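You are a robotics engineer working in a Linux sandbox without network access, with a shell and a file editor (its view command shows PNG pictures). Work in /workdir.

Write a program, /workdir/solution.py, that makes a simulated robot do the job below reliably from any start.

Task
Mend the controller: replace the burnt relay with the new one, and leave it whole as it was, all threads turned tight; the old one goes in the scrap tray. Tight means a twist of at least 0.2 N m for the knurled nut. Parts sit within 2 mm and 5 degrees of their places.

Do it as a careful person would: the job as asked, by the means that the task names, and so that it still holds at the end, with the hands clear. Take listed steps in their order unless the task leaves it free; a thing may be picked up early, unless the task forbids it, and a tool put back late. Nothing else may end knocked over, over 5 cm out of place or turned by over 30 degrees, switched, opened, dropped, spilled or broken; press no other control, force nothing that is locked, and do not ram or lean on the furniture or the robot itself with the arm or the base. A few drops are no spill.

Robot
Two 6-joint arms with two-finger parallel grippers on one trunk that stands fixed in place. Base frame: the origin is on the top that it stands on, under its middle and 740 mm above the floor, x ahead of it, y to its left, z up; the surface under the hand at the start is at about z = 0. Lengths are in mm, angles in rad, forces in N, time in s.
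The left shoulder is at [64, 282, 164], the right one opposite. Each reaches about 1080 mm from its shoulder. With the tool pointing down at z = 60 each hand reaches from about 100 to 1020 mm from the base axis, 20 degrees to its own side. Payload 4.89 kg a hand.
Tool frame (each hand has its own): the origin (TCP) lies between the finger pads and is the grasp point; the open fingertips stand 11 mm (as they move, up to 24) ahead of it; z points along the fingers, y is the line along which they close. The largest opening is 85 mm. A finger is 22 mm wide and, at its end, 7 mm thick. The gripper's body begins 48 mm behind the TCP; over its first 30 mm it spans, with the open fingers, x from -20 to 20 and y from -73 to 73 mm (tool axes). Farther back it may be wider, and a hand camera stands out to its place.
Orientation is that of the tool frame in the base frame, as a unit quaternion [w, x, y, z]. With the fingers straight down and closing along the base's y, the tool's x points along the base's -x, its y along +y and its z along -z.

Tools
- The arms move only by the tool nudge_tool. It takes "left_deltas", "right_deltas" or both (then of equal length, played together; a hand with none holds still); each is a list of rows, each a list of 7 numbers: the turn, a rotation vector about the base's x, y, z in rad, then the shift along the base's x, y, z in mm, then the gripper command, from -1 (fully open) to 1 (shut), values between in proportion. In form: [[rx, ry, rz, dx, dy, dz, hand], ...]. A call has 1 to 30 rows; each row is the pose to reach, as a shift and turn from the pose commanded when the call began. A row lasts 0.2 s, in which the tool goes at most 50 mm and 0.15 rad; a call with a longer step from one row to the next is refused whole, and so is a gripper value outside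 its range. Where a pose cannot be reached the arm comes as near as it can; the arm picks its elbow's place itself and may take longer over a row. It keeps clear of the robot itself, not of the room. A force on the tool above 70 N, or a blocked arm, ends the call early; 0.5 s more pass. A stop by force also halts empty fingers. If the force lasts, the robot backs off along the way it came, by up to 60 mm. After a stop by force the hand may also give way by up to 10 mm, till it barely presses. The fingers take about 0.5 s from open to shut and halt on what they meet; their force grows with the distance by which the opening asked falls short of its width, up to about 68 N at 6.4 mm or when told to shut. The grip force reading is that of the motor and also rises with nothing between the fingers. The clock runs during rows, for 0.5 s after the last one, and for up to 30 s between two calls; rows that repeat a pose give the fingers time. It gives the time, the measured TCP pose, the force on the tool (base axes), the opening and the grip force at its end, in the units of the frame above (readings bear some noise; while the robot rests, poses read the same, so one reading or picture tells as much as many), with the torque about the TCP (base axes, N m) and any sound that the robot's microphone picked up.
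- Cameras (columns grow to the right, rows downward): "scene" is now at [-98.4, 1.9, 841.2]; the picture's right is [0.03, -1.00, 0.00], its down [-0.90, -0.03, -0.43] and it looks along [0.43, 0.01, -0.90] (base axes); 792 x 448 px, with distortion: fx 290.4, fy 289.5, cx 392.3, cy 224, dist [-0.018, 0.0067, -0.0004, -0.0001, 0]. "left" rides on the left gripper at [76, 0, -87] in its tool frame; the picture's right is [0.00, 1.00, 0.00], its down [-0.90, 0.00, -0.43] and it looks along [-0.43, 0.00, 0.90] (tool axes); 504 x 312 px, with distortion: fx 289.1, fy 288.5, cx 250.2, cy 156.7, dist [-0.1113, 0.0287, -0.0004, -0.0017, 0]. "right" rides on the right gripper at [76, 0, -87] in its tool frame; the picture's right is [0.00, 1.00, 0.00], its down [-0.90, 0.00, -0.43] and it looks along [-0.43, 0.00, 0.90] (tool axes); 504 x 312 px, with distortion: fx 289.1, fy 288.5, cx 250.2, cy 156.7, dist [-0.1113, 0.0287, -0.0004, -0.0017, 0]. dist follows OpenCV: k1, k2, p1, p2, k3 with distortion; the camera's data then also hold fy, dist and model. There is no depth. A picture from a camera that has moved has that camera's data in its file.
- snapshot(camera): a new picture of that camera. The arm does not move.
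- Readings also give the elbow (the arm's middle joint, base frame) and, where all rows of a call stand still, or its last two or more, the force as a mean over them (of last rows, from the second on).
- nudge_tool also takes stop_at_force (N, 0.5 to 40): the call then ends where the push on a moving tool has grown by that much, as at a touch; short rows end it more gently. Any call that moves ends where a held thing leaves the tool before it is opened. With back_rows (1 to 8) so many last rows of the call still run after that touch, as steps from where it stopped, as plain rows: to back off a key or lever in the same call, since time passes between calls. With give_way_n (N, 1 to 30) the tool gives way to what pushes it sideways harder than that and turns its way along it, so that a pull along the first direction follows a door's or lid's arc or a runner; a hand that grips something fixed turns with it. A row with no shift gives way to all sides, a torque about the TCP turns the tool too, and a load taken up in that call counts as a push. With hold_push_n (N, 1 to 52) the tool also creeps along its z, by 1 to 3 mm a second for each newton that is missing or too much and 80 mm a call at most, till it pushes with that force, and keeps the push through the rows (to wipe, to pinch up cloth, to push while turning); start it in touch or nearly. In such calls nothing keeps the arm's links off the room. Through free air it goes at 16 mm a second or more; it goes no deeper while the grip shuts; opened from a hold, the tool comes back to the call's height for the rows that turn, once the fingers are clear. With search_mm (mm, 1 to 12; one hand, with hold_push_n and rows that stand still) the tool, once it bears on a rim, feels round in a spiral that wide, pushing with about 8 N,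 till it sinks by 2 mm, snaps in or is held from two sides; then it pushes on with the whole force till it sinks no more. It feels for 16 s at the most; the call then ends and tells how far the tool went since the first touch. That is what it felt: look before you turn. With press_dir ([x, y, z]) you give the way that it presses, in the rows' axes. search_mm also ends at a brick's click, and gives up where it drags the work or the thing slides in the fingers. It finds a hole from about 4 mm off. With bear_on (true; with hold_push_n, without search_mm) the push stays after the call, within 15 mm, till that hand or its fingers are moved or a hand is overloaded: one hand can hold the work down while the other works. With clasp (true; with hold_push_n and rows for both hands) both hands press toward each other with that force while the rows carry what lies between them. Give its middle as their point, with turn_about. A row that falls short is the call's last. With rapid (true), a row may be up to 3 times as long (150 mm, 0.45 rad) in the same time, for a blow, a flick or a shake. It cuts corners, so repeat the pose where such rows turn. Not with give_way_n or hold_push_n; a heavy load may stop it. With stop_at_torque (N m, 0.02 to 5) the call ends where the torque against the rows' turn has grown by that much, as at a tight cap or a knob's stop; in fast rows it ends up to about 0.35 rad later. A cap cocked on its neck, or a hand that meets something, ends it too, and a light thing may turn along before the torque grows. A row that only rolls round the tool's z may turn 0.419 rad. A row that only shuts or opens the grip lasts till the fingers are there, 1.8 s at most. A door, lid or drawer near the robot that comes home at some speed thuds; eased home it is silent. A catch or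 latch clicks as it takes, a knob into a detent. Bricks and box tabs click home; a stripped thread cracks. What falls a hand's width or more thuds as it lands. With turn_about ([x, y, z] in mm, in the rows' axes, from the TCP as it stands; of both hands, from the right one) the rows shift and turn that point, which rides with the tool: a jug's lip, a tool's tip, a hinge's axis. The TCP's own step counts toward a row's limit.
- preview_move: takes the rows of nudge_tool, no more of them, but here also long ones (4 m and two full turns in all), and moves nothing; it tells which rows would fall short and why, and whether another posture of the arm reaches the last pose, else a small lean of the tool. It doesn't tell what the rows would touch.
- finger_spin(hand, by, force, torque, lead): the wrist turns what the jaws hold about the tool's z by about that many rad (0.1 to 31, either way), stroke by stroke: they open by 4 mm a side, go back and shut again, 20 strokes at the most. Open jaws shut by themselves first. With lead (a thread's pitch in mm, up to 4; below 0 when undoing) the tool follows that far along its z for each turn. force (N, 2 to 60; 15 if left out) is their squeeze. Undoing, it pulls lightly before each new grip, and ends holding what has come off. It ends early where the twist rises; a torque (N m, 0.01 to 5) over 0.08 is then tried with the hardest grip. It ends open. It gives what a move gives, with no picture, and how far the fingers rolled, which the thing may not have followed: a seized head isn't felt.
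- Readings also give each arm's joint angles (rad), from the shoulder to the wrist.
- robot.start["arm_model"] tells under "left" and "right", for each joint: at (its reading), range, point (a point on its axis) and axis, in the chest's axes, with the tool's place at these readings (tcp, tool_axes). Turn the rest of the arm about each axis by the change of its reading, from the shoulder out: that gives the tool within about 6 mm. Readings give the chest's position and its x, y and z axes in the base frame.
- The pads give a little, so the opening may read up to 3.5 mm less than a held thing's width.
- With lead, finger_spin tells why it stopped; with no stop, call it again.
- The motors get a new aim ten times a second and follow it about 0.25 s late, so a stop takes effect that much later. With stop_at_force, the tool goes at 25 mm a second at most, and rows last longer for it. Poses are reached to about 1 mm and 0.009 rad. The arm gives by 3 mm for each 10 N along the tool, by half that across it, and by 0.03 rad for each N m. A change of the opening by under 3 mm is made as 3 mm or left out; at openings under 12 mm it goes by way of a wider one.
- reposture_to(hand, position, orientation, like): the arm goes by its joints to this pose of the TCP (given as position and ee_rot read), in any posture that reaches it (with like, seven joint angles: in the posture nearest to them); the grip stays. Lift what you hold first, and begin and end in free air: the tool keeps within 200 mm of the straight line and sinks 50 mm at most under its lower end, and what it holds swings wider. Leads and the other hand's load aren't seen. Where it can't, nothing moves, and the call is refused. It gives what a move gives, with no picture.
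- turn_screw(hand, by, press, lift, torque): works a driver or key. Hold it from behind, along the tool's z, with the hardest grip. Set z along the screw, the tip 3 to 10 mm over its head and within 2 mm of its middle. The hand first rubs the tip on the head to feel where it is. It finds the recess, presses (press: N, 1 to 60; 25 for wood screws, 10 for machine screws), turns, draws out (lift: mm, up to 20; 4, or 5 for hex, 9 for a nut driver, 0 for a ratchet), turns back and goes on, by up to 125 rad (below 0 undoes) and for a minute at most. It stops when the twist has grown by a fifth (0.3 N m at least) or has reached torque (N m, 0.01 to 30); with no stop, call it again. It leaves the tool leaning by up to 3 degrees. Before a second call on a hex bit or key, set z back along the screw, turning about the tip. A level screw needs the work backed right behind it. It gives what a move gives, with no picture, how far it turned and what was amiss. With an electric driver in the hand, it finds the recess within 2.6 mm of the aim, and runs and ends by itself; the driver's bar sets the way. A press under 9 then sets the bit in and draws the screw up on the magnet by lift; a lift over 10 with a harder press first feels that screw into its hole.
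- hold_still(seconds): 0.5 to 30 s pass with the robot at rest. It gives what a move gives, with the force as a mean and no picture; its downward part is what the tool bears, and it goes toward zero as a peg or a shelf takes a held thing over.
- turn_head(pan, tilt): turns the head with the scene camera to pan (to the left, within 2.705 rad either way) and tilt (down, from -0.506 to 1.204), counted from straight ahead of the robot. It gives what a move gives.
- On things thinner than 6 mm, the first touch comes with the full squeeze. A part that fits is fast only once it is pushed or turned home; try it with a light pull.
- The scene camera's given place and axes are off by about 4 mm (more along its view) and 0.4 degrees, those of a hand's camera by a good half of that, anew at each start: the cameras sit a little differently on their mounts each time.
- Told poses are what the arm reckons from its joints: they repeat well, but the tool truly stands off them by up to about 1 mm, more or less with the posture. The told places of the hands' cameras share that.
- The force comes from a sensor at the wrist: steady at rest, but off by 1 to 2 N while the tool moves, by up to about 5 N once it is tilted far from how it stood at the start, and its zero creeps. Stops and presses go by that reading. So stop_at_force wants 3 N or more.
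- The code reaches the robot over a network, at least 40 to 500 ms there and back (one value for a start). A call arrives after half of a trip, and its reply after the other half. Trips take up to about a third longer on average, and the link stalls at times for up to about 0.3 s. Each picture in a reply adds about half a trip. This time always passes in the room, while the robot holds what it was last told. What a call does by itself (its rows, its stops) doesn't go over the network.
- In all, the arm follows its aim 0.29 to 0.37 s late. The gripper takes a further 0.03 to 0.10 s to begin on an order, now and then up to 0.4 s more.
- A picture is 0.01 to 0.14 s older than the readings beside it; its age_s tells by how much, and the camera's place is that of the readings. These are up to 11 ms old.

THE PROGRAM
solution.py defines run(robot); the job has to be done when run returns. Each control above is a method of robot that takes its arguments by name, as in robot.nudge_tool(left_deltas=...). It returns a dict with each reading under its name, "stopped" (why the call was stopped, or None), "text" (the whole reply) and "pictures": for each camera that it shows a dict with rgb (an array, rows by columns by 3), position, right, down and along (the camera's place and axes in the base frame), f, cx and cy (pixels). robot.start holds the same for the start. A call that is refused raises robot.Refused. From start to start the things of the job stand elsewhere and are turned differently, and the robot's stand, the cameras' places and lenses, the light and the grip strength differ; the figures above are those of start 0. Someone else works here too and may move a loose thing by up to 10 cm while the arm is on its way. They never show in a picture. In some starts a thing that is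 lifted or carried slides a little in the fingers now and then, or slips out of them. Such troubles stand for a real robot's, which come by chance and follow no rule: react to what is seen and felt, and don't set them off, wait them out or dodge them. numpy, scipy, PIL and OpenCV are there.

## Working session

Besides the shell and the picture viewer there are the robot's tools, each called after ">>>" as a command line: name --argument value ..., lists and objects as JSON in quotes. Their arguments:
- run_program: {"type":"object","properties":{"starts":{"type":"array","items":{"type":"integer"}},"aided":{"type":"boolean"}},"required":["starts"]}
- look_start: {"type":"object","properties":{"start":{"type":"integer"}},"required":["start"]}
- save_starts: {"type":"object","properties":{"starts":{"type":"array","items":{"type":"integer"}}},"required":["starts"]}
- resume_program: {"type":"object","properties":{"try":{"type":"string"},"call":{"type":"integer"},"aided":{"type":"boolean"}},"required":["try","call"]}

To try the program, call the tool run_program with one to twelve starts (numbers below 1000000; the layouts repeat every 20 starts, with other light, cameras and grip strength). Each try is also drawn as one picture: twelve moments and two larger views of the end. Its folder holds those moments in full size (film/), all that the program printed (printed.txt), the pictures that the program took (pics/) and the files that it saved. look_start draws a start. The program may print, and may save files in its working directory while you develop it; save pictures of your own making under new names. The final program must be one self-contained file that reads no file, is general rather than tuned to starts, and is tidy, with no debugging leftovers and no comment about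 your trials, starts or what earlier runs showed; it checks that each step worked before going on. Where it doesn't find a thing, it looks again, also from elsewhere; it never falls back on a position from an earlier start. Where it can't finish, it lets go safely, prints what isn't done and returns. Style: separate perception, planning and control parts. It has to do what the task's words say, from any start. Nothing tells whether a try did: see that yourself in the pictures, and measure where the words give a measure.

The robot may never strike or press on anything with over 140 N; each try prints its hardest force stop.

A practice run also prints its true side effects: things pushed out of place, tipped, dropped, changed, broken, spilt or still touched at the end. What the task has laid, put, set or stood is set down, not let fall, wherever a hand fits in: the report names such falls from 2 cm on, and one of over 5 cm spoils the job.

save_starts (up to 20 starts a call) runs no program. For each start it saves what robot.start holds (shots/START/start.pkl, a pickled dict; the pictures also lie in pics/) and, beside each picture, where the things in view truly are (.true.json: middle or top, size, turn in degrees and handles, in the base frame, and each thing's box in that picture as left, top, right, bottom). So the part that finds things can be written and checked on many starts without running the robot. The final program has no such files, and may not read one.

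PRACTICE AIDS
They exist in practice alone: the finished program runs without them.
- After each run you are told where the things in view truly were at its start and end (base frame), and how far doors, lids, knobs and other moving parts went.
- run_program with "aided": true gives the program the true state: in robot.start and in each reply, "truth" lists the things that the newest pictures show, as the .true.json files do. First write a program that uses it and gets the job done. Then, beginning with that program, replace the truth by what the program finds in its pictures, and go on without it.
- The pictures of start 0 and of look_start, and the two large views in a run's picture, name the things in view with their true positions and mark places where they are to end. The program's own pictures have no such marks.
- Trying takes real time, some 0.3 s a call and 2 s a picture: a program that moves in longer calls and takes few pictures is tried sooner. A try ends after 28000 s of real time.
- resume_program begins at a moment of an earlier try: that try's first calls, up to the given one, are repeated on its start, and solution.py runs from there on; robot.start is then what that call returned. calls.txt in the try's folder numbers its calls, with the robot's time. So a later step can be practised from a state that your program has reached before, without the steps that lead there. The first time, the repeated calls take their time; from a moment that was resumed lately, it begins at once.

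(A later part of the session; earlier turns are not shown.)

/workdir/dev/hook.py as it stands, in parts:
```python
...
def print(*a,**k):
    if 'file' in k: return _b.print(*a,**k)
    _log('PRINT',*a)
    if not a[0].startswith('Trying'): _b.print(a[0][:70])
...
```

```bash
cd /workdir && cat > solution.py <<'E'
def run(robot):
    def show(s):
        print(s.get("time"), s.get("stopped"), s.get("left_position"), s.get("left_wrist_force"), s.get("left_gripper_width"), s.get("left_joint angles"),
              [l for l in s["text"].split("\n") if not l.startswith(("time","left_","right_","chest","head pan"))])
    show(robot.start)
    show(robot.finger_spin(hand="left", by=12, force=25, torque=0.27, lead=1.0))
E
grep -n "THREAD_PITCH =" dev/src/*.py; grep -n "THREAD_PITCH" dev/src/b_parts.py; sed -n 1,60p dev/src/b_parts.py; grep -h finger_spin -B1 runs/04[89]_start*/calls.txt | awk '/finger_spin/{printf "%.1f ", $2-p} {p=$2}'
```

```text
dev/src/b_parts.py:11:THREAD_PITCH = 1.0
11:THREAD_PITCH = 1.0
# ======================================================================================
# The parts
# ======================================================================================
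# A part's frame lies in the middle of its body, with y along its length and z up.
# The controller's frame lies on the bench under its middle; its labelled front faces -x.

STUD_YS, STUD_TOP = (72.0, -72.0), 78.0
SOCKET_YS = (-44.0, 0.0, 44.0)
BOARD_Z = 23.6
RELAY_SEAT, BAR_SEAT, LID_SEAT, NUT_SEAT = 45.0, 63.0, 46.5, 78.0
THREAD_PITCH = 1.0
NUT_WIDTH, NUT_BITE = 25.5, 5.0
TRAY_FLOOR = 4.0


@dataclass
class Outline:
    """The convex outline of some points of a part, to be laid on a picture's edges."""
    points: np.ndarray
    channel: str = None         # in which the inside is lighter; None takes any change of colour
    facing: np.ndarray = None   # of a flat face that is seen from this side only
    lowest: float = -np.inf     # what lies lower on the part is left out


@dataclass
class Grip:
    """A way to hold a part."""
    axis: np.ndarray            # along which the fingers close
    width: float
    bite: float                 # how far the fingertips go past the spot
    spot: tuple = (0, 0, 0)
    play: float = 0.0           # how far the spot may be moved along the part's length
    cost: float = 0.0           # of a grip that is for want of room only


@dataclass(eq=False)
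class Part:
    name: str
    size: tuple
    colour: str
    outlines: list              # as seen from above; the first one frames the whole top
    shell: list = ()            # as seen from any side; the first one is the silhouette
    grips: list = ()            # the usual one first
    tops: np.ndarray = (UP,)    # the faces that may be up when it is laid aside
    legs: float = 0.0           # what stands out below the body
    hole_mouth: float = 0.0     # height over the middle at which a stud enters it
    bulk: list = ()             # boxes that it fills, if not just its body
    seat: np.ndarray = None     # where it belongs, in the controller's frame
    pose: np.ndarray = None
    fitted: bool = True         # sits in the controller
    fallen: bool = False        # may lie anywhere and anyhow

    def box(self):
        x, y, z = np.array(self.size) / 2
        return (-x, x), (-y, y), (-z - self.legs, z)

    def grip_of(self, tool):
        """The grip that a tool at this pose has."""
        return max(self.grips, key=lambda grip: abs(tool[:3, 1] @ self.pose[:3, :3] @ grip.axis))

11.9 12.0 13.3 12.2 15.1 12.1 12.4 13.5 11.7 12.0 12.4 12.6 12.0 12.7 13.1 12.7 13.2 11.9 12.4 11.8 11.9 12.7 15.4 12.6 13.2 11.8 12.5 12.2 12.6 12.3 13.0 12.3 12.8 12.7 12.1 12.2 12.8 13.3 
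```

```bash
cd /workdir && grep -h "fingers rolled" runs/0[34]*/log.txt | sed -E 's/.*fingers rolled: [-0-9.]+ \| //' | sort | uniq -c | sort -rn | head; grep -h -i -E "70 N|above|overload" runs/0[34]*/log.txt | grep -E "^C" | cut -c1-230 | head -20
```

```text
    130 strokes: 2 | stopped: the twist at the wrist rose to the torque asked for
      1 strokes: 4 | stopped: the twist at the wrist rose to the torque asked for
```

>>> resume_program --try "049_start112" --call 364

```text
start 112: the program ran to its end; ended at 622 s after 1 calls; force stops 0; side effects: none; picture: runs/057_start112/film.png
truly, at the start (base frame, mm): finned lid middle [320.0, 60.0, 56.0], turned -90.0 degrees; new relay middle [347.0, 350.0, 14.0], turned -97.0 degrees; knurled nut middle [320.0, 132.0, 78.0], turned -90.0 degrees; knurled nut middle [320.0, -12.0, 78.0], turned -90.0 degrees; scrap tray top [313.0, -226.0, 4.0], turned -96.0 degrees; heat sink middle [610.0, -306.0, 14.0], turned -91.0 degrees; parts bin middle [640.0, -305.0, 35.0], turned -91.0 degrees; leaflet middle [631.0, 81.0, 133.0], turned -89.0 degrees; heat sink middle [669.0, -305.0, 14.0], turned -92.0 degrees; scrap tray middle [313.0, -226.0, 11.0], turned -96.0 degrees; capacitor middle [595.0, -428.0, 23.0], turned -88.0 degrees; capacitor middle [638.0, -429.0, 23.0], turned -87.0 degrees; parts bin middle [640.0, -450.0, 35.0], turned -88.0 degrees; capacitor middle [597.0, -474.0, 23.0], turned -90.0 degrees; capacitor middle [640.0, -474.0, 23.0], turned -88.0 degrees; controller base middle [320.0, 60.0, 44.0], turned -90.0 degrees
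truly, at the end (base frame, mm): finned lid middle [320.0, 60.0, 55.0], turned -90.0 degrees; knurled nut middle [320.0, 132.0, 78.0], turned -21.0 degrees; knurled nut middle [450.0, 0.0, 7.0], turned 63.0 degrees; burnt relay middle [314.0, -225.0, 21.0], turned -90.0 degrees; scrap tray top [313.0, -226.0, 4.0], turned -96.0 degrees; controller base middle [320.0, 60.0, 44.0], turned -90.0 degrees; leaflet middle [631.0, 81.0, 133.0], turned -89.0 degrees; scrap tray middle [313.0, -226.0, 11.0], turned -96.0 degrees; capacitor middle [597.0, -474.0, 23.0], turned -90.0 degrees; capacitor middle [595.0, -428.0, 23.0], turned -88.0 degrees; capacitor middle [640.0, -474.0, 23.0], turned -88.0 degrees; capacitor middle [638.0, -429.0, 23.0], turned -87.0 degrees; parts bin middle [640.0, -450.0, 35.0], turned -88.0 degrees; heat sink middle [610.0, -306.0, 14.0], turned -91.0 degrees; parts bin middle [640.0, -305.0, 35.0], turned -91.0 degrees
610.6 None [319.8, 131.5, 97.3] [-0.8, -0.1, -1.0] 37.0 [0.487, -0.093, 0.0, 2.347, 2.255, 1.571, -0.037] ["left joints allow a turn about the tool's z of: [2.967, -2.967]"]
622.1 the twist at the wrist rose to the torque asked for [319.4, 131.7, 96.9] [-1.3, 0.4, -0.3] 38.0 [0.485, -0.093, 0.0, 2.349, 2.255, 1.571, -0.138] ['fingers rolled: 0.017', 'strokes: 2', 'stopped: the twist at the wrist rose to the torque asked for']
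```

```bash
cd /workdir && sed -i '/finger_spin/d' solution.py && cat solution.py; grep -h "fingers rolled" -B3 -A12 runs/0[34]*/log.txt | grep -B3 -A12 "strokes: 4" | sed -E 's/ +/ /g' | cut -c1-200
```

```text
def run(robot):
    def show(s):
        print(s.get("time"), s.get("stopped"), s.get("left_position"), s.get("left_wrist_force"), s.get("left_gripper_width"), s.get("left_joint angles"),
              [l for l in s["text"].split("\n") if not l.startswith(("time","left_","right_","chest","head pan"))])
    show(robot.start)
C 794.7 roll<screw_on l [269.2 37.8 98.1] e [0. 0. 0.] F [-0.1 -0.8 1.5] w 26.0 stopped in row 6 (left hand): the torque grew by the amount asked; the commanded pose is now the measured one
C 796.0 set_opening<screw_on l [269.1 37.8 98. ] e [-0.1 0. -0.1] F [ 0. -0.2 -0.3] w 36.8 
C 797.7 roll<screw_on l [269.1 37.8 98. ] e [-0.1 -0. -0.1] F [0.1 0.3 0.6] w 36.8 
C 823.5 screw_on l [269.2 38.3 97.8] e [0. 0. 0.] F [-0.4 -0.2 -0.3] w 38.8 fingers rolled: 2.635 | strokes: 4 | stopped: the twist at the wrist rose to the torque asked for
C 825.0 screw_on l [269. 38.2 143.1] e [-0.2 -0.1 0.3] F [-0.5 0. -0.2] w 36.0 
P v062 left screw_on
 T finned lid [269.0, 109.0, 55.0] -90.0 0 [22.0, 89.0]
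 T knurled nut [270.0, 38.0, 78.0] -161.0 0 [71.0, 85.0]
 fit refine [269.3 38. 78. ] r[ 0. 0. -0.2] 1.00
STEP inspect 825.0 cpu 16
C 827.8 travel<pick<take l [338.5 -85.8 105.4] e [-0.5 0.1 -0.2] F [-0.2 -0.1 0.1] w 42.8 
P v063 left pick<take<scrap_burnt_relay
 T burnt relay [337.0, -55.0, 21.0] -88.0 0 [4.0, 38.0]
 find old relay [338.6 -53.5 21. ] r[0. 0. 2.2]
C 832.4 travel<pick<take l [338.5 -53.5 101.9] e [-0.1 -0. 0.3] F [-0.2 -0.1 -0.5] w 42.8 
P v064 left pick<take<scrap_burnt_relay
```

>>> resume_program --try "049_start112" --call 366

```text
start 112: the program ran to its end; ended at 609 s after 0 calls; force stops 0; side effects: none; picture: runs/058_start112/film.png
truly, at the start (base frame, mm): finned lid middle [320.0, 60.0, 56.0], turned -90.0 degrees; new relay middle [347.0, 350.0, 14.0], turned -97.0 degrees; knurled nut middle [320.0, 132.0, 78.0], turned -90.0 degrees; knurled nut middle [320.0, -12.0, 78.0], turned -90.0 degrees; scrap tray top [313.0, -226.0, 4.0], turned -96.0 degrees; heat sink middle [610.0, -306.0, 14.0], turned -91.0 degrees; parts bin middle [640.0, -305.0, 35.0], turned -91.0 degrees; leaflet middle [631.0, 81.0, 133.0], turned -89.0 degrees; heat sink middle [669.0, -305.0, 14.0], turned -92.0 degrees; scrap tray middle [313.0, -226.0, 11.0], turned -96.0 degrees; capacitor middle [595.0, -428.0, 23.0], turned -88.0 degrees; capacitor middle [638.0, -429.0, 23.0], turned -87.0 degrees; parts bin middle [640.0, -450.0, 35.0], turned -88.0 degrees; capacitor middle [597.0, -474.0, 23.0], turned -90.0 degrees; capacitor middle [640.0, -474.0, 23.0], turned -88.0 degrees; controller base middle [320.0, 60.0, 44.0], turned -90.0 degrees
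truly, at the end (base frame, mm): 
608.8 None [327.8, 212.4, 92.8] [-1.1, 0.8, -0.4] 0.0 [0.26, -0.227, 0.0, 2.468, 2.241, 1.58, -3.058] ["left joints allow a turn about the tool's z of: [0.0, -6.109]"]
```

```bash
cd /workdir && cat > solution.py <<'E'
import numpy as np
def run(robot):
    s=robot.start; p0=np.array(s["left_position"]); print(p0)
    rng=np.random.default_rng(0); g=1-2*36.5/85
    for i in range(24):
        off=np.r_[rng.uniform(-1.2,1.2,2),rng.uniform(-1.2,0.6)]
        d=p0+off-np.array(s["left_position"]); a=s["left_joint angles"][6]+rng.uniform(-.1,.1)
        n=int(abs(a)/0.14)+1
        rows=[[0,0,a*k/n,*(d*k/n),g] for k in range(1,n+1)]
        s=robot.nudge_tool(left_deltas=[list(map(float,r)) for r in rows+rows[-1:]]); t=s["time"]; q=s["left_position"]
        s=robot.finger_spin(hand="left", by=12, force=25, torque=0.27, lead=1.0)
        print(i,q,'%.1f'%(s["time"]-t),s["left_position"],' '.join(l for l in s["text"].split("\n") if not l.startswith(("time","left","right","chest","head pan"))).replace("the twist at the wrist rose to the torque asked for","T"))
E
```

```text
(no output)
```

>>> resume_program --try "049_start112" --call 364

```text
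start 112: the program ran to its end; ended at 934 s after 48 calls; force stops 0; side effects: none; picture: runs/059_start112/film.png
truly, at the start (base frame, mm): finned lid middle [320.0, 60.0, 56.0], turned -90.0 degrees; new relay middle [347.0, 350.0, 14.0], turned -97.0 degrees; knurled nut middle [320.0, 132.0, 78.0], turned -90.0 degrees; knurled nut middle [320.0, -12.0, 78.0], turned -90.0 degrees; scrap tray top [313.0, -226.0, 4.0], turned -96.0 degrees; heat sink middle [610.0, -306.0, 14.0], turned -91.0 degrees; parts bin middle [640.0, -305.0, 35.0], turned -91.0 degrees; leaflet middle [631.0, 81.0, 133.0], turned -89.0 degrees; heat sink middle [669.0, -305.0, 14.0], turned -92.0 degrees; scrap tray middle [313.0, -226.0, 11.0], turned -96.0 degrees; capacitor middle [595.0, -428.0, 23.0], turned -88.0 degrees; capacitor middle [638.0, -429.0, 23.0], turned -87.0 degrees; parts bin middle [640.0, -450.0, 35.0], turned -88.0 degrees; capacitor middle [597.0, -474.0, 23.0], turned -90.0 degrees; capacitor middle [640.0, -474.0, 23.0], turned -88.0 degrees; controller base middle [320.0, 60.0, 44.0], turned -90.0 degrees
truly, at the end (base frame, mm): finned lid middle [320.0, 60.0, 55.0], turned -90.0 degrees; knurled nut middle [320.0, 132.0, 78.0], turned -48.0 degrees; knurled nut middle [450.0, 0.0, 7.0], turned 63.0 degrees; burnt relay middle [314.0, -225.0, 21.0], turned -90.0 degrees; scrap tray top [313.0, -226.0, 4.0], turned -96.0 degrees; controller base middle [320.0, 60.0, 44.0], turned -90.0 degrees; leaflet middle [631.0, 81.0, 133.0], turned -89.0 degrees; scrap tray middle [313.0, -226.0, 11.0], turned -96.0 degrees; capacitor middle [597.0, -474.0, 23.0], turned -90.0 degrees; capacitor middle [595.0, -428.0, 23.0],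 turned -88.0 degrees; capacitor middle [640.0, -474.0, 23.0], turned -88.0 degrees; capacitor middle [638.0, -429.0, 23.0], turned -87.0 degrees; parts bin middle [640.0, -450.0, 35.0], turned -88.0 degrees; heat sink middle [610.0, -306.0, 14.0], turned -91.0 degrees; parts bin middle [640.0, -305.0, 35.0], turned -91.0 degrees
[319.8 131.5  97.3]
0 [319.5, 130.2, 96.1] 11.9 [320.1, 130.9, 96.0] fingers rolled: 0.0 strokes: 2 stopped: T
1 [321.0, 132.1, 97.1] 12.1 [320.1, 131.6, 96.6] fingers rolled: 0.0 strokes: 2 stopped: T
2 [320.3, 132.4, 97.7] 11.8 [320.1, 132.2, 96.6] fingers rolled: 0.0 strokes: 2 stopped: T
3 [320.1, 130.8, 97.5] 11.8 [319.4, 131.3, 96.2] fingers rolled: 0.0 strokes: 2 stopped: T
4 [320.2, 131.1, 96.8] 19.6 [320.3, 131.2, 96.2] fingers rolled: 0.0 strokes: 2 stopped: T
5 [318.6, 131.0, 97.2] 11.9 [318.7, 131.9, 96.9] fingers rolled: 0.017 strokes: 2 stopped: T
6 [320.4, 130.9, 98.1] 12.3 [320.5, 131.3, 98.0] fingers rolled: 0.017 strokes: 2 stopped: T
7 [320.2, 131.7, 97.7] 11.6 [320.1, 131.6, 97.0] fingers rolled: 0.0 strokes: 2 stopped: T
8 [319.2, 131.5, 96.9] 11.5 [319.0, 131.8, 96.5] fingers rolled: 0.017 strokes: 2 stopped: T
9 [320.0, 132.6, 97.5] 12.1 [319.9, 131.9, 97.0] fingers rolled: 0.0 strokes: 2 stopped: T
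10 [319.7, 130.9, 97.1] 11.9 [319.9, 131.2, 96.4] fingers rolled: 0.017 strokes: 2 stopped: T
11 [319.9, 132.8, 96.3] 11.9 [319.5, 132.1, 96.3] fingers rolled: 0.0 strokes: 2 stopped: T
12 [318.5, 132.0, 97.1] 12.0 [318.8, 132.2, 96.6] fingers rolled: 0.0 strokes: 2 stopped: T
13 [321.1, 129.9, 96.5] 11.8 [320.6, 131.3, 96.3] fingers rolled: 0.017 strokes: 2 stopped: T
14 [319.4, 132.3, 96.1] 11.5 [319.6, 132.0, 96.3] fingers rolled: 0.0 strokes: 2 stopped: T
15 [319.6, 131.1, 96.0] 11.8 [319.6, 131.0, 96.0] fingers rolled: 0.017 strokes: 2 stopped: T
16 [319.4, 133.0, 96.2] 11.4 [318.9, 132.8, 96.1] fingers rolled: 0.0 strokes: 2 stopped: T
17 [318.9, 133.6, 96.1] 11.7 [318.5, 132.9, 96.1] fingers rolled: 0.0 strokes: 2 stopped: T
18 [319.5, 134.3, 96.2] 12.0 [318.5, 132.9, 96.2] fingers rolled: 0.017 strokes: 2 stopped: T
19 [319.5, 133.8, 96.1] 12.3 [318.7, 132.7, 96.1] fingers rolled: 0.0 strokes: 2 stopped: T
20 [319.6, 133.8, 96.1] 11.6 [318.9, 132.4, 96.1] fingers rolled: 0.0 strokes: 2 stopped: T
21 [318.8, 133.5, 96.2] 12.3 [318.4, 132.9, 96.2] fingers rolled: 0.0 strokes: 2 stopped: T
22 [319.7, 135.3, 96.4] 11.7 [318.2, 133.1, 96.1] fingers rolled: 0.0 strokes: 2 stopped: T
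23 [319.2, 134.0, 96.4] 11.7 [318.4, 132.8, 96.0] fingers rolled: 0.0 strokes: 2 stopped: T
```

```bash
cd /workdir && cat > solution.py <<'E'
import numpy as np
def run(robot):
    s=robot.start; p0=np.array(s["left_position"])
    rng=np.random.default_rng(0); g=1-2*36.5/85
    def N(tag,rows):
        s=robot.nudge_tool(left_deltas=[list(map(float,r)) for r in rows])
        if s["stopped"]: print('STOP',tag,s["left_wrist_force"],s["left_gripper_width"],s["text"].split("\n")[0][:200],s["stopped"])
        return s
    for i in range(16):
        if i%4==0: s=robot.finger_spin(hand="left", by=12, force=25, torque=0.27, lead=1.0)
        q=s["left_position"]
        s=N('shut',[[0,0,0,0,0,0,1]]); f=s["left_wrist_force"]; tw=[]
        for k in range(3):
            s=N('roll%d'%k,[[0,0,-0.035,0,0,0,1]]); tw.append(s["left_moment"][2])
        print(i,q,f,tw,s["left_wrist_force"])
        s=N('open',[[0,0,0,0,0,0,g]])
        d=p0+np.r_[rng.uniform(-.6,.6,2),rng.uniform(-.6,.3)]-np.array(s["left_position"])
        s=N('back',[[0,0,0.105,*d,g]]*2)
E
```

```text
(no output)
```

>>> resume_program --try "049_start112" --call 364

```text
start 112: the program ran to its end; ended at 750 s after 100 calls; force stops 0; side effects: none; picture: runs/060_start112/film.png
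truly, at the start (base frame, mm): finned lid middle [320.0, 60.0, 56.0], turned -90.0 degrees; new relay middle [347.0, 350.0, 14.0], turned -97.0 degrees; knurled nut middle [320.0, 132.0, 78.0], turned -90.0 degrees; knurled nut middle [320.0, -12.0, 78.0], turned -90.0 degrees; scrap tray top [313.0, -226.0, 4.0], turned -96.0 degrees; heat sink middle [610.0, -306.0, 14.0], turned -91.0 degrees; parts bin middle [640.0, -305.0, 35.0], turned -91.0 degrees; leaflet middle [631.0, 81.0, 133.0], turned -89.0 degrees; heat sink middle [669.0, -305.0, 14.0], turned -92.0 degrees; scrap tray middle [313.0, -226.0, 11.0], turned -96.0 degrees; capacitor middle [595.0, -428.0, 23.0], turned -88.0 degrees; capacitor middle [638.0, -429.0, 23.0], turned -87.0 degrees; parts bin middle [640.0, -450.0, 35.0], turned -88.0 degrees; capacitor middle [597.0, -474.0, 23.0], turned -90.0 degrees; capacitor middle [640.0, -474.0, 23.0], turned -88.0 degrees; controller base middle [320.0, 60.0, 44.0], turned -90.0 degrees
truly, at the end (base frame, mm): finned lid middle [320.0, 60.0, 55.0], turned -90.0 degrees; knurled nut middle [320.0, 132.0, 78.0], turned -42.0 degrees; knurled nut middle [450.0, 0.0, 7.0], turned 63.0 degrees; burnt relay middle [314.0, -225.0, 21.0], turned -90.0 degrees; scrap tray top [313.0, -226.0, 4.0], turned -96.0 degrees; controller base middle [320.0, 60.0, 44.0], turned -90.0 degrees; leaflet middle [631.0, 81.0, 133.0], turned -89.0 degrees; scrap tray middle [313.0, -226.0, 11.0], turned -96.0 degrees; capacitor middle [597.0, -474.0, 23.0], turned -90.0 degrees; capacitor middle [595.0, -428.0, 23.0], turned -88.0 degrees; capacitor middle [640.0, -474.0, 23.0], turned -88.0 degrees; capacitor middle [638.0, -429.0, 23.0], turned -87.0 degrees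; parts bin middle [640.0, -450.0, 35.0], turned -88.0 degrees; heat sink middle [610.0, -306.0, 14.0], turned -91.0 degrees; parts bin middle [640.0, -305.0, 35.0], turned -91.0 degrees
0 [319.5, 131.8, 96.8] [-1.4, 0.4, 0.2] [0.44, 0.39, 0.52] [-0.5, -0.4, -0.2]
1 [319.8, 131.7, 96.7] [-2.4, 1.8, -0.4] [0.25, 0.31, 0.41] [-1.4, 4.0, 1.1]
2 [318.8, 131.7, 97.7] [-0.8, 1.9, 0.6] [0.17, 0.3, 0.39] [-1.3, 0.0, 0.0]
3 [320.2, 132.0, 97.9] [-0.6, -0.5, 0.5] [0.2, 0.29, 0.42] [-0.8, 1.3, 0.1]
4 [320.0, 131.5, 96.3] [-2.9, 2.1, 1.8] [0.44, 0.53, 0.59] [-1.0, 0.8, 0.1]
5 [320.2, 130.6, 97.2] [0.1, 2.8, 0.6] [0.3, 0.41, 0.45] [0.4, 0.2, -0.5]
6 [319.0, 132.0, 96.7] [-0.9, 0.2, 0.7] [0.28, 0.36, 0.51] [0.3, 2.6, -2.0]
7 [319.4, 130.8, 96.9] [-0.2, 1.8, 1.6] [0.23, 0.36, 0.39] [0.0, 0.8, 0.2]
8 [319.1, 132.1, 97.0] [-0.3, 0.9, 0.4] [0.47, 0.47, 0.6] [-1.0, 0.2, -0.5]
9 [319.5, 131.5, 97.2] [-0.8, 1.9, 1.7] [0.33, 0.4, 0.44] [-1.1, 1.0, 0.7]
10 [320.6, 131.1, 97.7] [-1.8, 0.1, 0.6] [0.22, 0.3, 0.39] [-1.4, 0.1, -0.1]
11 [319.7, 131.5, 96.3] [-0.8, 1.8, 1.2] [0.19, 0.24, 0.36] [0.5, -0.1, 0.5]
12 [319.6, 131.7, 97.1] [-2.4, 1.8, 1.8] [0.41, 0.46, 0.47] [-0.8, 0.4, -0.4]
13 [319.8, 131.9, 97.8] [-3.1, 0.9, 0.5] [0.27, 0.35, 0.49] [-1.5, -0.1, -0.2]
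14 [319.5, 131.2, 97.2] [-0.9, 0.9, 0.3] [0.24, 0.3, 0.38] [-1.6, 0.2, 0.1]
15 [319.7, 131.5, 97.0] [-2.2, 0.2, 0.4] [0.18, 0.28, 0.41] [-1.3, 0.2, -0.1]
```

```bash
cd /workdir && cat > solution.py <<'E'
def run(robot):
    s = robot.start
    print(s.get("time"), s.get("stopped"), s.get("left_position"), s.get("left_wrist_force"), s.get("left_gripper_width"),
          [l for l in s["text"].split("\n") if not l.startswith(("time","left","right","chest","head pan"))])
E
```

```text
(no output)
```

>>> resume_program --try "049_start112" --call 340

```text
start 112: the program ran to its end; ended at 558 s after 0 calls; force stops 0; side effects: none; picture: runs/061_start112/film.png
truly, at the start (base frame, mm): finned lid middle [320.0, 60.0, 56.0], turned -90.0 degrees; new relay middle [347.0, 350.0, 14.0], turned -97.0 degrees; knurled nut middle [320.0, 132.0, 78.0], turned -90.0 degrees; knurled nut middle [320.0, -12.0, 78.0], turned -90.0 degrees; scrap tray top [313.0, -226.0, 4.0], turned -96.0 degrees; heat sink middle [610.0, -306.0, 14.0], turned -91.0 degrees; parts bin middle [640.0, -305.0, 35.0], turned -91.0 degrees; leaflet middle [631.0, 81.0, 133.0], turned -89.0 degrees; heat sink middle [669.0, -305.0, 14.0], turned -92.0 degrees; scrap tray middle [313.0, -226.0, 11.0], turned -96.0 degrees; capacitor middle [595.0, -428.0, 23.0], turned -88.0 degrees; capacitor middle [638.0, -429.0, 23.0], turned -87.0 degrees; parts bin middle [640.0, -450.0, 35.0], turned -88.0 degrees; capacitor middle [597.0, -474.0, 23.0], turned -90.0 degrees; capacitor middle [640.0, -474.0, 23.0], turned -88.0 degrees; controller base middle [320.0, 60.0, 44.0], turned -90.0 degrees
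truly, at the end (base frame, mm): finned lid middle [321.0, 59.0, 56.0], turned -90.0 degrees; knurled nut middle [320.0, 132.0, 83.0], turned -83.0 degrees; knurled nut middle [450.0, 0.0, 7.0], turned 63.0 degrees; burnt relay middle [314.0, -225.0, 21.0], turned -90.0 degrees; scrap tray top [313.0, -226.0, 4.0], turned -96.0 degrees; controller base middle [320.0, 60.0, 44.0], turned -90.0 degrees; leaflet middle [631.0, 81.0, 133.0], turned -89.0 degrees; scrap tray middle [313.0, -226.0, 11.0], turned -96.0 degrees; capacitor middle [597.0, -474.0, 23.0], turned -90.0 degrees; capacitor middle [595.0, -428.0, 23.0], turned -88.0 degrees; capacitor middle [640.0, -474.0, 23.0], turned -88.0 degrees; capacitor middle [638.0, -429.0, 23.0], turned -87.0 degrees; parts bin middle [640.0, -450.0, 35.0], turned -88.0 degrees; heat sink middle [610.0, -306.0, 14.0], turned -91.0 degrees; parts bin middle [640.0, -305.0, 35.0], turned -91.0 degrees
558.4 None [320.5, 131.7, 101.0] [-1.8, 0.3, -0.2] 37.3 []
```

>>> resume_program --try "049_start112" --call 367

```text
start 112: the program ran to its end; ended at 610 s after 0 calls; force stops 0; side effects: none; picture: runs/062_start112/film.png
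truly, at the start (base frame, mm): finned lid middle [320.0, 60.0, 56.0], turned -90.0 degrees; new relay middle [347.0, 350.0, 14.0], turned -97.0 degrees; knurled nut middle [320.0, 132.0, 78.0], turned -90.0 degrees; knurled nut middle [320.0, -12.0, 78.0], turned -90.0 degrees; scrap tray top [313.0, -226.0, 4.0], turned -96.0 degrees; heat sink middle [610.0, -306.0, 14.0], turned -91.0 degrees; parts bin middle [640.0, -305.0, 35.0], turned -91.0 degrees; leaflet middle [631.0, 81.0, 133.0], turned -89.0 degrees; heat sink middle [669.0, -305.0, 14.0], turned -92.0 degrees; scrap tray middle [313.0, -226.0, 11.0], turned -96.0 degrees; capacitor middle [595.0, -428.0, 23.0], turned -88.0 degrees; capacitor middle [638.0, -429.0, 23.0], turned -87.0 degrees; parts bin middle [640.0, -450.0, 35.0], turned -88.0 degrees; capacitor middle [597.0, -474.0, 23.0], turned -90.0 degrees; capacitor middle [640.0, -474.0, 23.0], turned -88.0 degrees; controller base middle [320.0, 60.0, 44.0], turned -90.0 degrees
truly, at the end (base frame, mm): 
609.6 None [327.8, 211.4, 92.7] [-1.1, 0.6, -0.2] 0.0 []
```

```bash
cd /workdir && cp dev/final_048.py solution.py && cmp solution.py runs/049_start119/solution.py && echo identical && grep -n -E "open\(|pickle|truth|imwrite|\.save\(|start [0-9]" solution.py; sed -n 1,30p solution.py
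```

```text
identical
"""Replace the controller's burnt relay with the new one and close the controller again.

In this order: geometry, the parts, perception, planning, control, the handling of parts and the job itself.
Lengths are in mm, angles in rad, forces in N; a pose is a 4 x 4 matrix in the base frame.
"""
import contextlib
import copy
import itertools
from dataclasses import dataclass, replace
from functools import partial

import cv2
import numpy as np
from scipy import ndimage
from scipy.spatial import ConvexHull
from scipy.spatial.transform import Rotation

# ======================================================================================
# Geometry
# ======================================================================================

DEG = np.pi / 180
UP = np.array([0.0, 0.0, 1.0])
SIDES = np.r_[np.eye(3), -np.eye(3)]


def shift(x=0.0, y=0.0, z=0.0):
    pose = np.eye(4)
    pose[:3, 3] = x, y, z
    return pose
```

>>> run_program --starts '[124]'

```text
start 124: the program ran to its end; ended at 1054 s after 499 calls; force stops 0; side effects: none; picture: runs/063_start124/film.png
truly, at the start (base frame, mm): finned lid middle [320.0, 110.0, 56.0], turned -90.0 degrees; new relay middle [471.0, 261.0, 14.0], turned 28.0 degrees; knurled nut middle [320.0, 182.0, 78.0], turned -90.0 degrees; knurled nut middle [320.0, 38.0, 78.0], turned -90.0 degrees; scrap tray top [333.0, -191.0, 4.0], turned -71.0 degrees; leaflet middle [640.0, 214.0, 133.0], turned -88.0 degrees; heat sink middle [610.0, -256.0, 14.0], turned -91.0 degrees; parts bin middle [640.0, -255.0, 35.0], turned -91.0 degrees; heat sink middle [669.0, -255.0, 14.0], turned -92.0 degrees; scrap tray middle [333.0, -191.0, 11.0], turned -71.0 degrees; capacitor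 middle [595.0, -378.0, 23.0], turned -88.0 degrees; capacitor middle [638.0, -378.0, 23.0], turned -87.0 degrees; parts bin middle [640.0, -400.0, 35.0], turned -88.0 degrees; capacitor middle [597.0, -424.0, 23.0], turned -90.0 degrees
truly, at the end (base frame, mm): finned lid middle [320.0, 110.0, 55.0], turned -90.0 degrees; knurled nut middle [320.0, 182.0, 78.0], turned 70.0 degrees; knurled nut middle [320.0, 38.0, 78.0], turned -155.0 degrees; burnt relay middle [333.0, -190.0, 21.0], turned -90.0 degrees; scrap tray top [333.0, -191.0, 4.0], turned -71.0 degrees; capacitor middle [597.0, -424.0, 23.0], turned -90.0 degrees; capacitor middle [595.0, -378.0, 23.0], turned -88.0 degrees; capacitor middle [640.0, -423.0, 23.0], turned -88.0 degrees; parts bin middle [640.0, -400.0, 35.0], turned -88.0 degrees; capacitor middle [638.0, -378.0, 23.0], turned -87.0 degrees
Trying again: the nut does not come off.
A nut is tight at 0.43 N m.
A nut is tight at 0.43 N m.
The relay is replaced and the controller is closed and tight.
```

View /workdir/runs/063_start124/film.png

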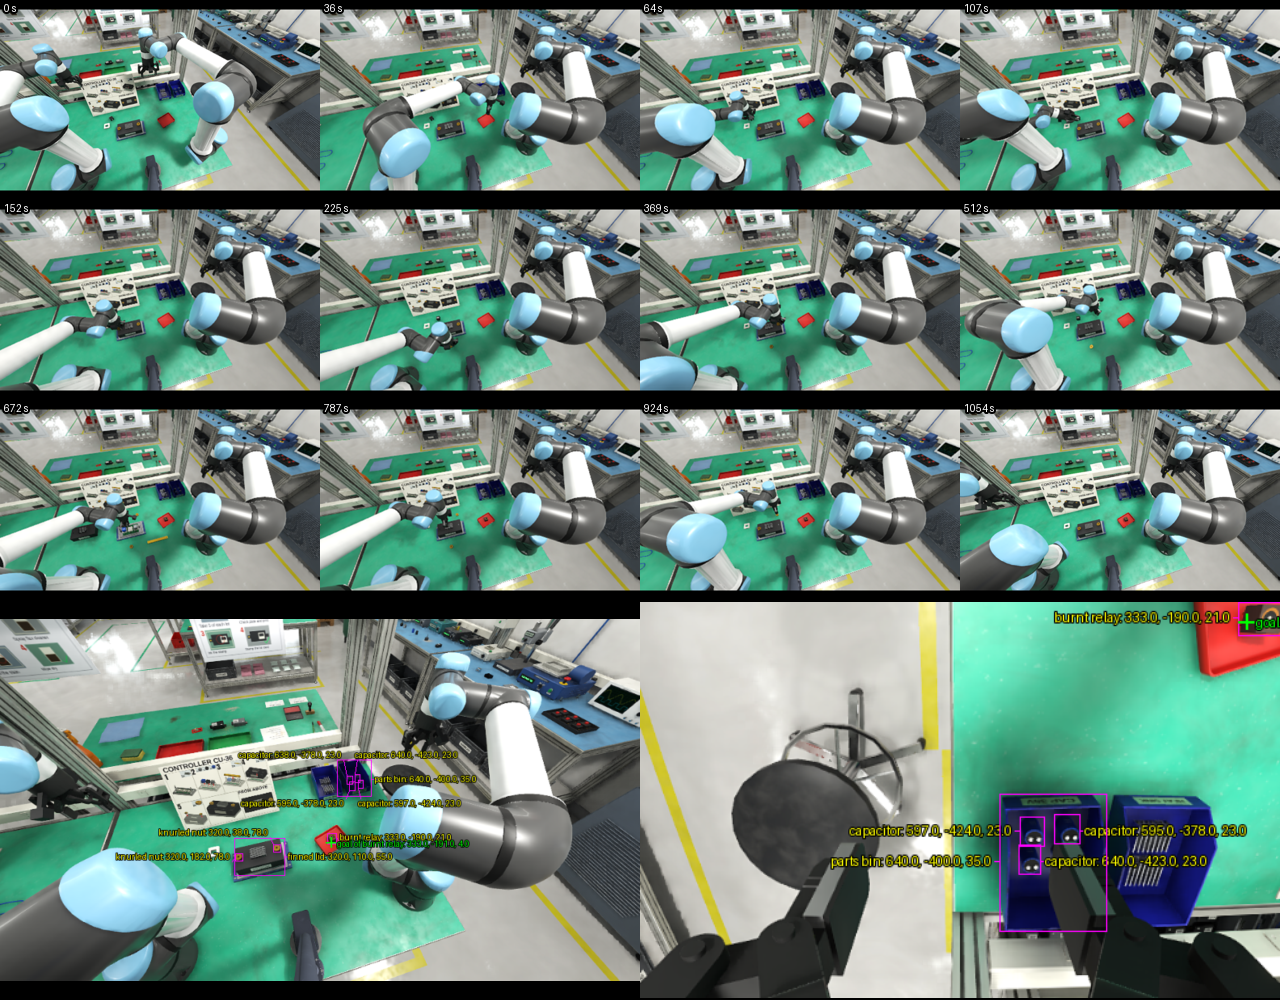

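```bash
cd /workdir && cmp solution.py dev/final_048.py && echo final-in-place; grep -c "slipped" runs/04[89]_start*/printed.txt runs/063_start124/printed.txt | grep -v ":0"; grep -l "is replaced" runs/04[89]_start*/printed.txt runs/063_start124/printed.txt | wc -l; cat runs/04[89]_start*/printed.txt runs/063_start124/printed.txt | grep "Trying" | sort | uniq -c; cat runs/04[89]_start*/printed.txt runs/063_start124/printed.txt | grep -o "at 0\.[0-9]*" | sort | sed -n '1p;$p'
```

```text
final-in-place
runs/048_start100/printed.txt:1
runs/048_start104/printed.txt:1
runs/049_start110/printed.txt:3
runs/049_start111/printed.txt:1
runs/049_start112/printed.txt:2
runs/049_start116/printed.txt:1
runs/049_start119/printed.txt:1
20
      1 Trying again: the bar slipped out of the fingers.
      1 Trying again: the fingers did not get the new relay.
      2 Trying again: the lid slipped out of the fingers.
      4 Trying again: the new relay slipped out of the fingers.
      1 Trying again: the nut cannot be found.
      1 Trying again: the nut does not come off.
      3 Trying again: the nut slipped out of the fingers.
at 0.36
at 0.50
```

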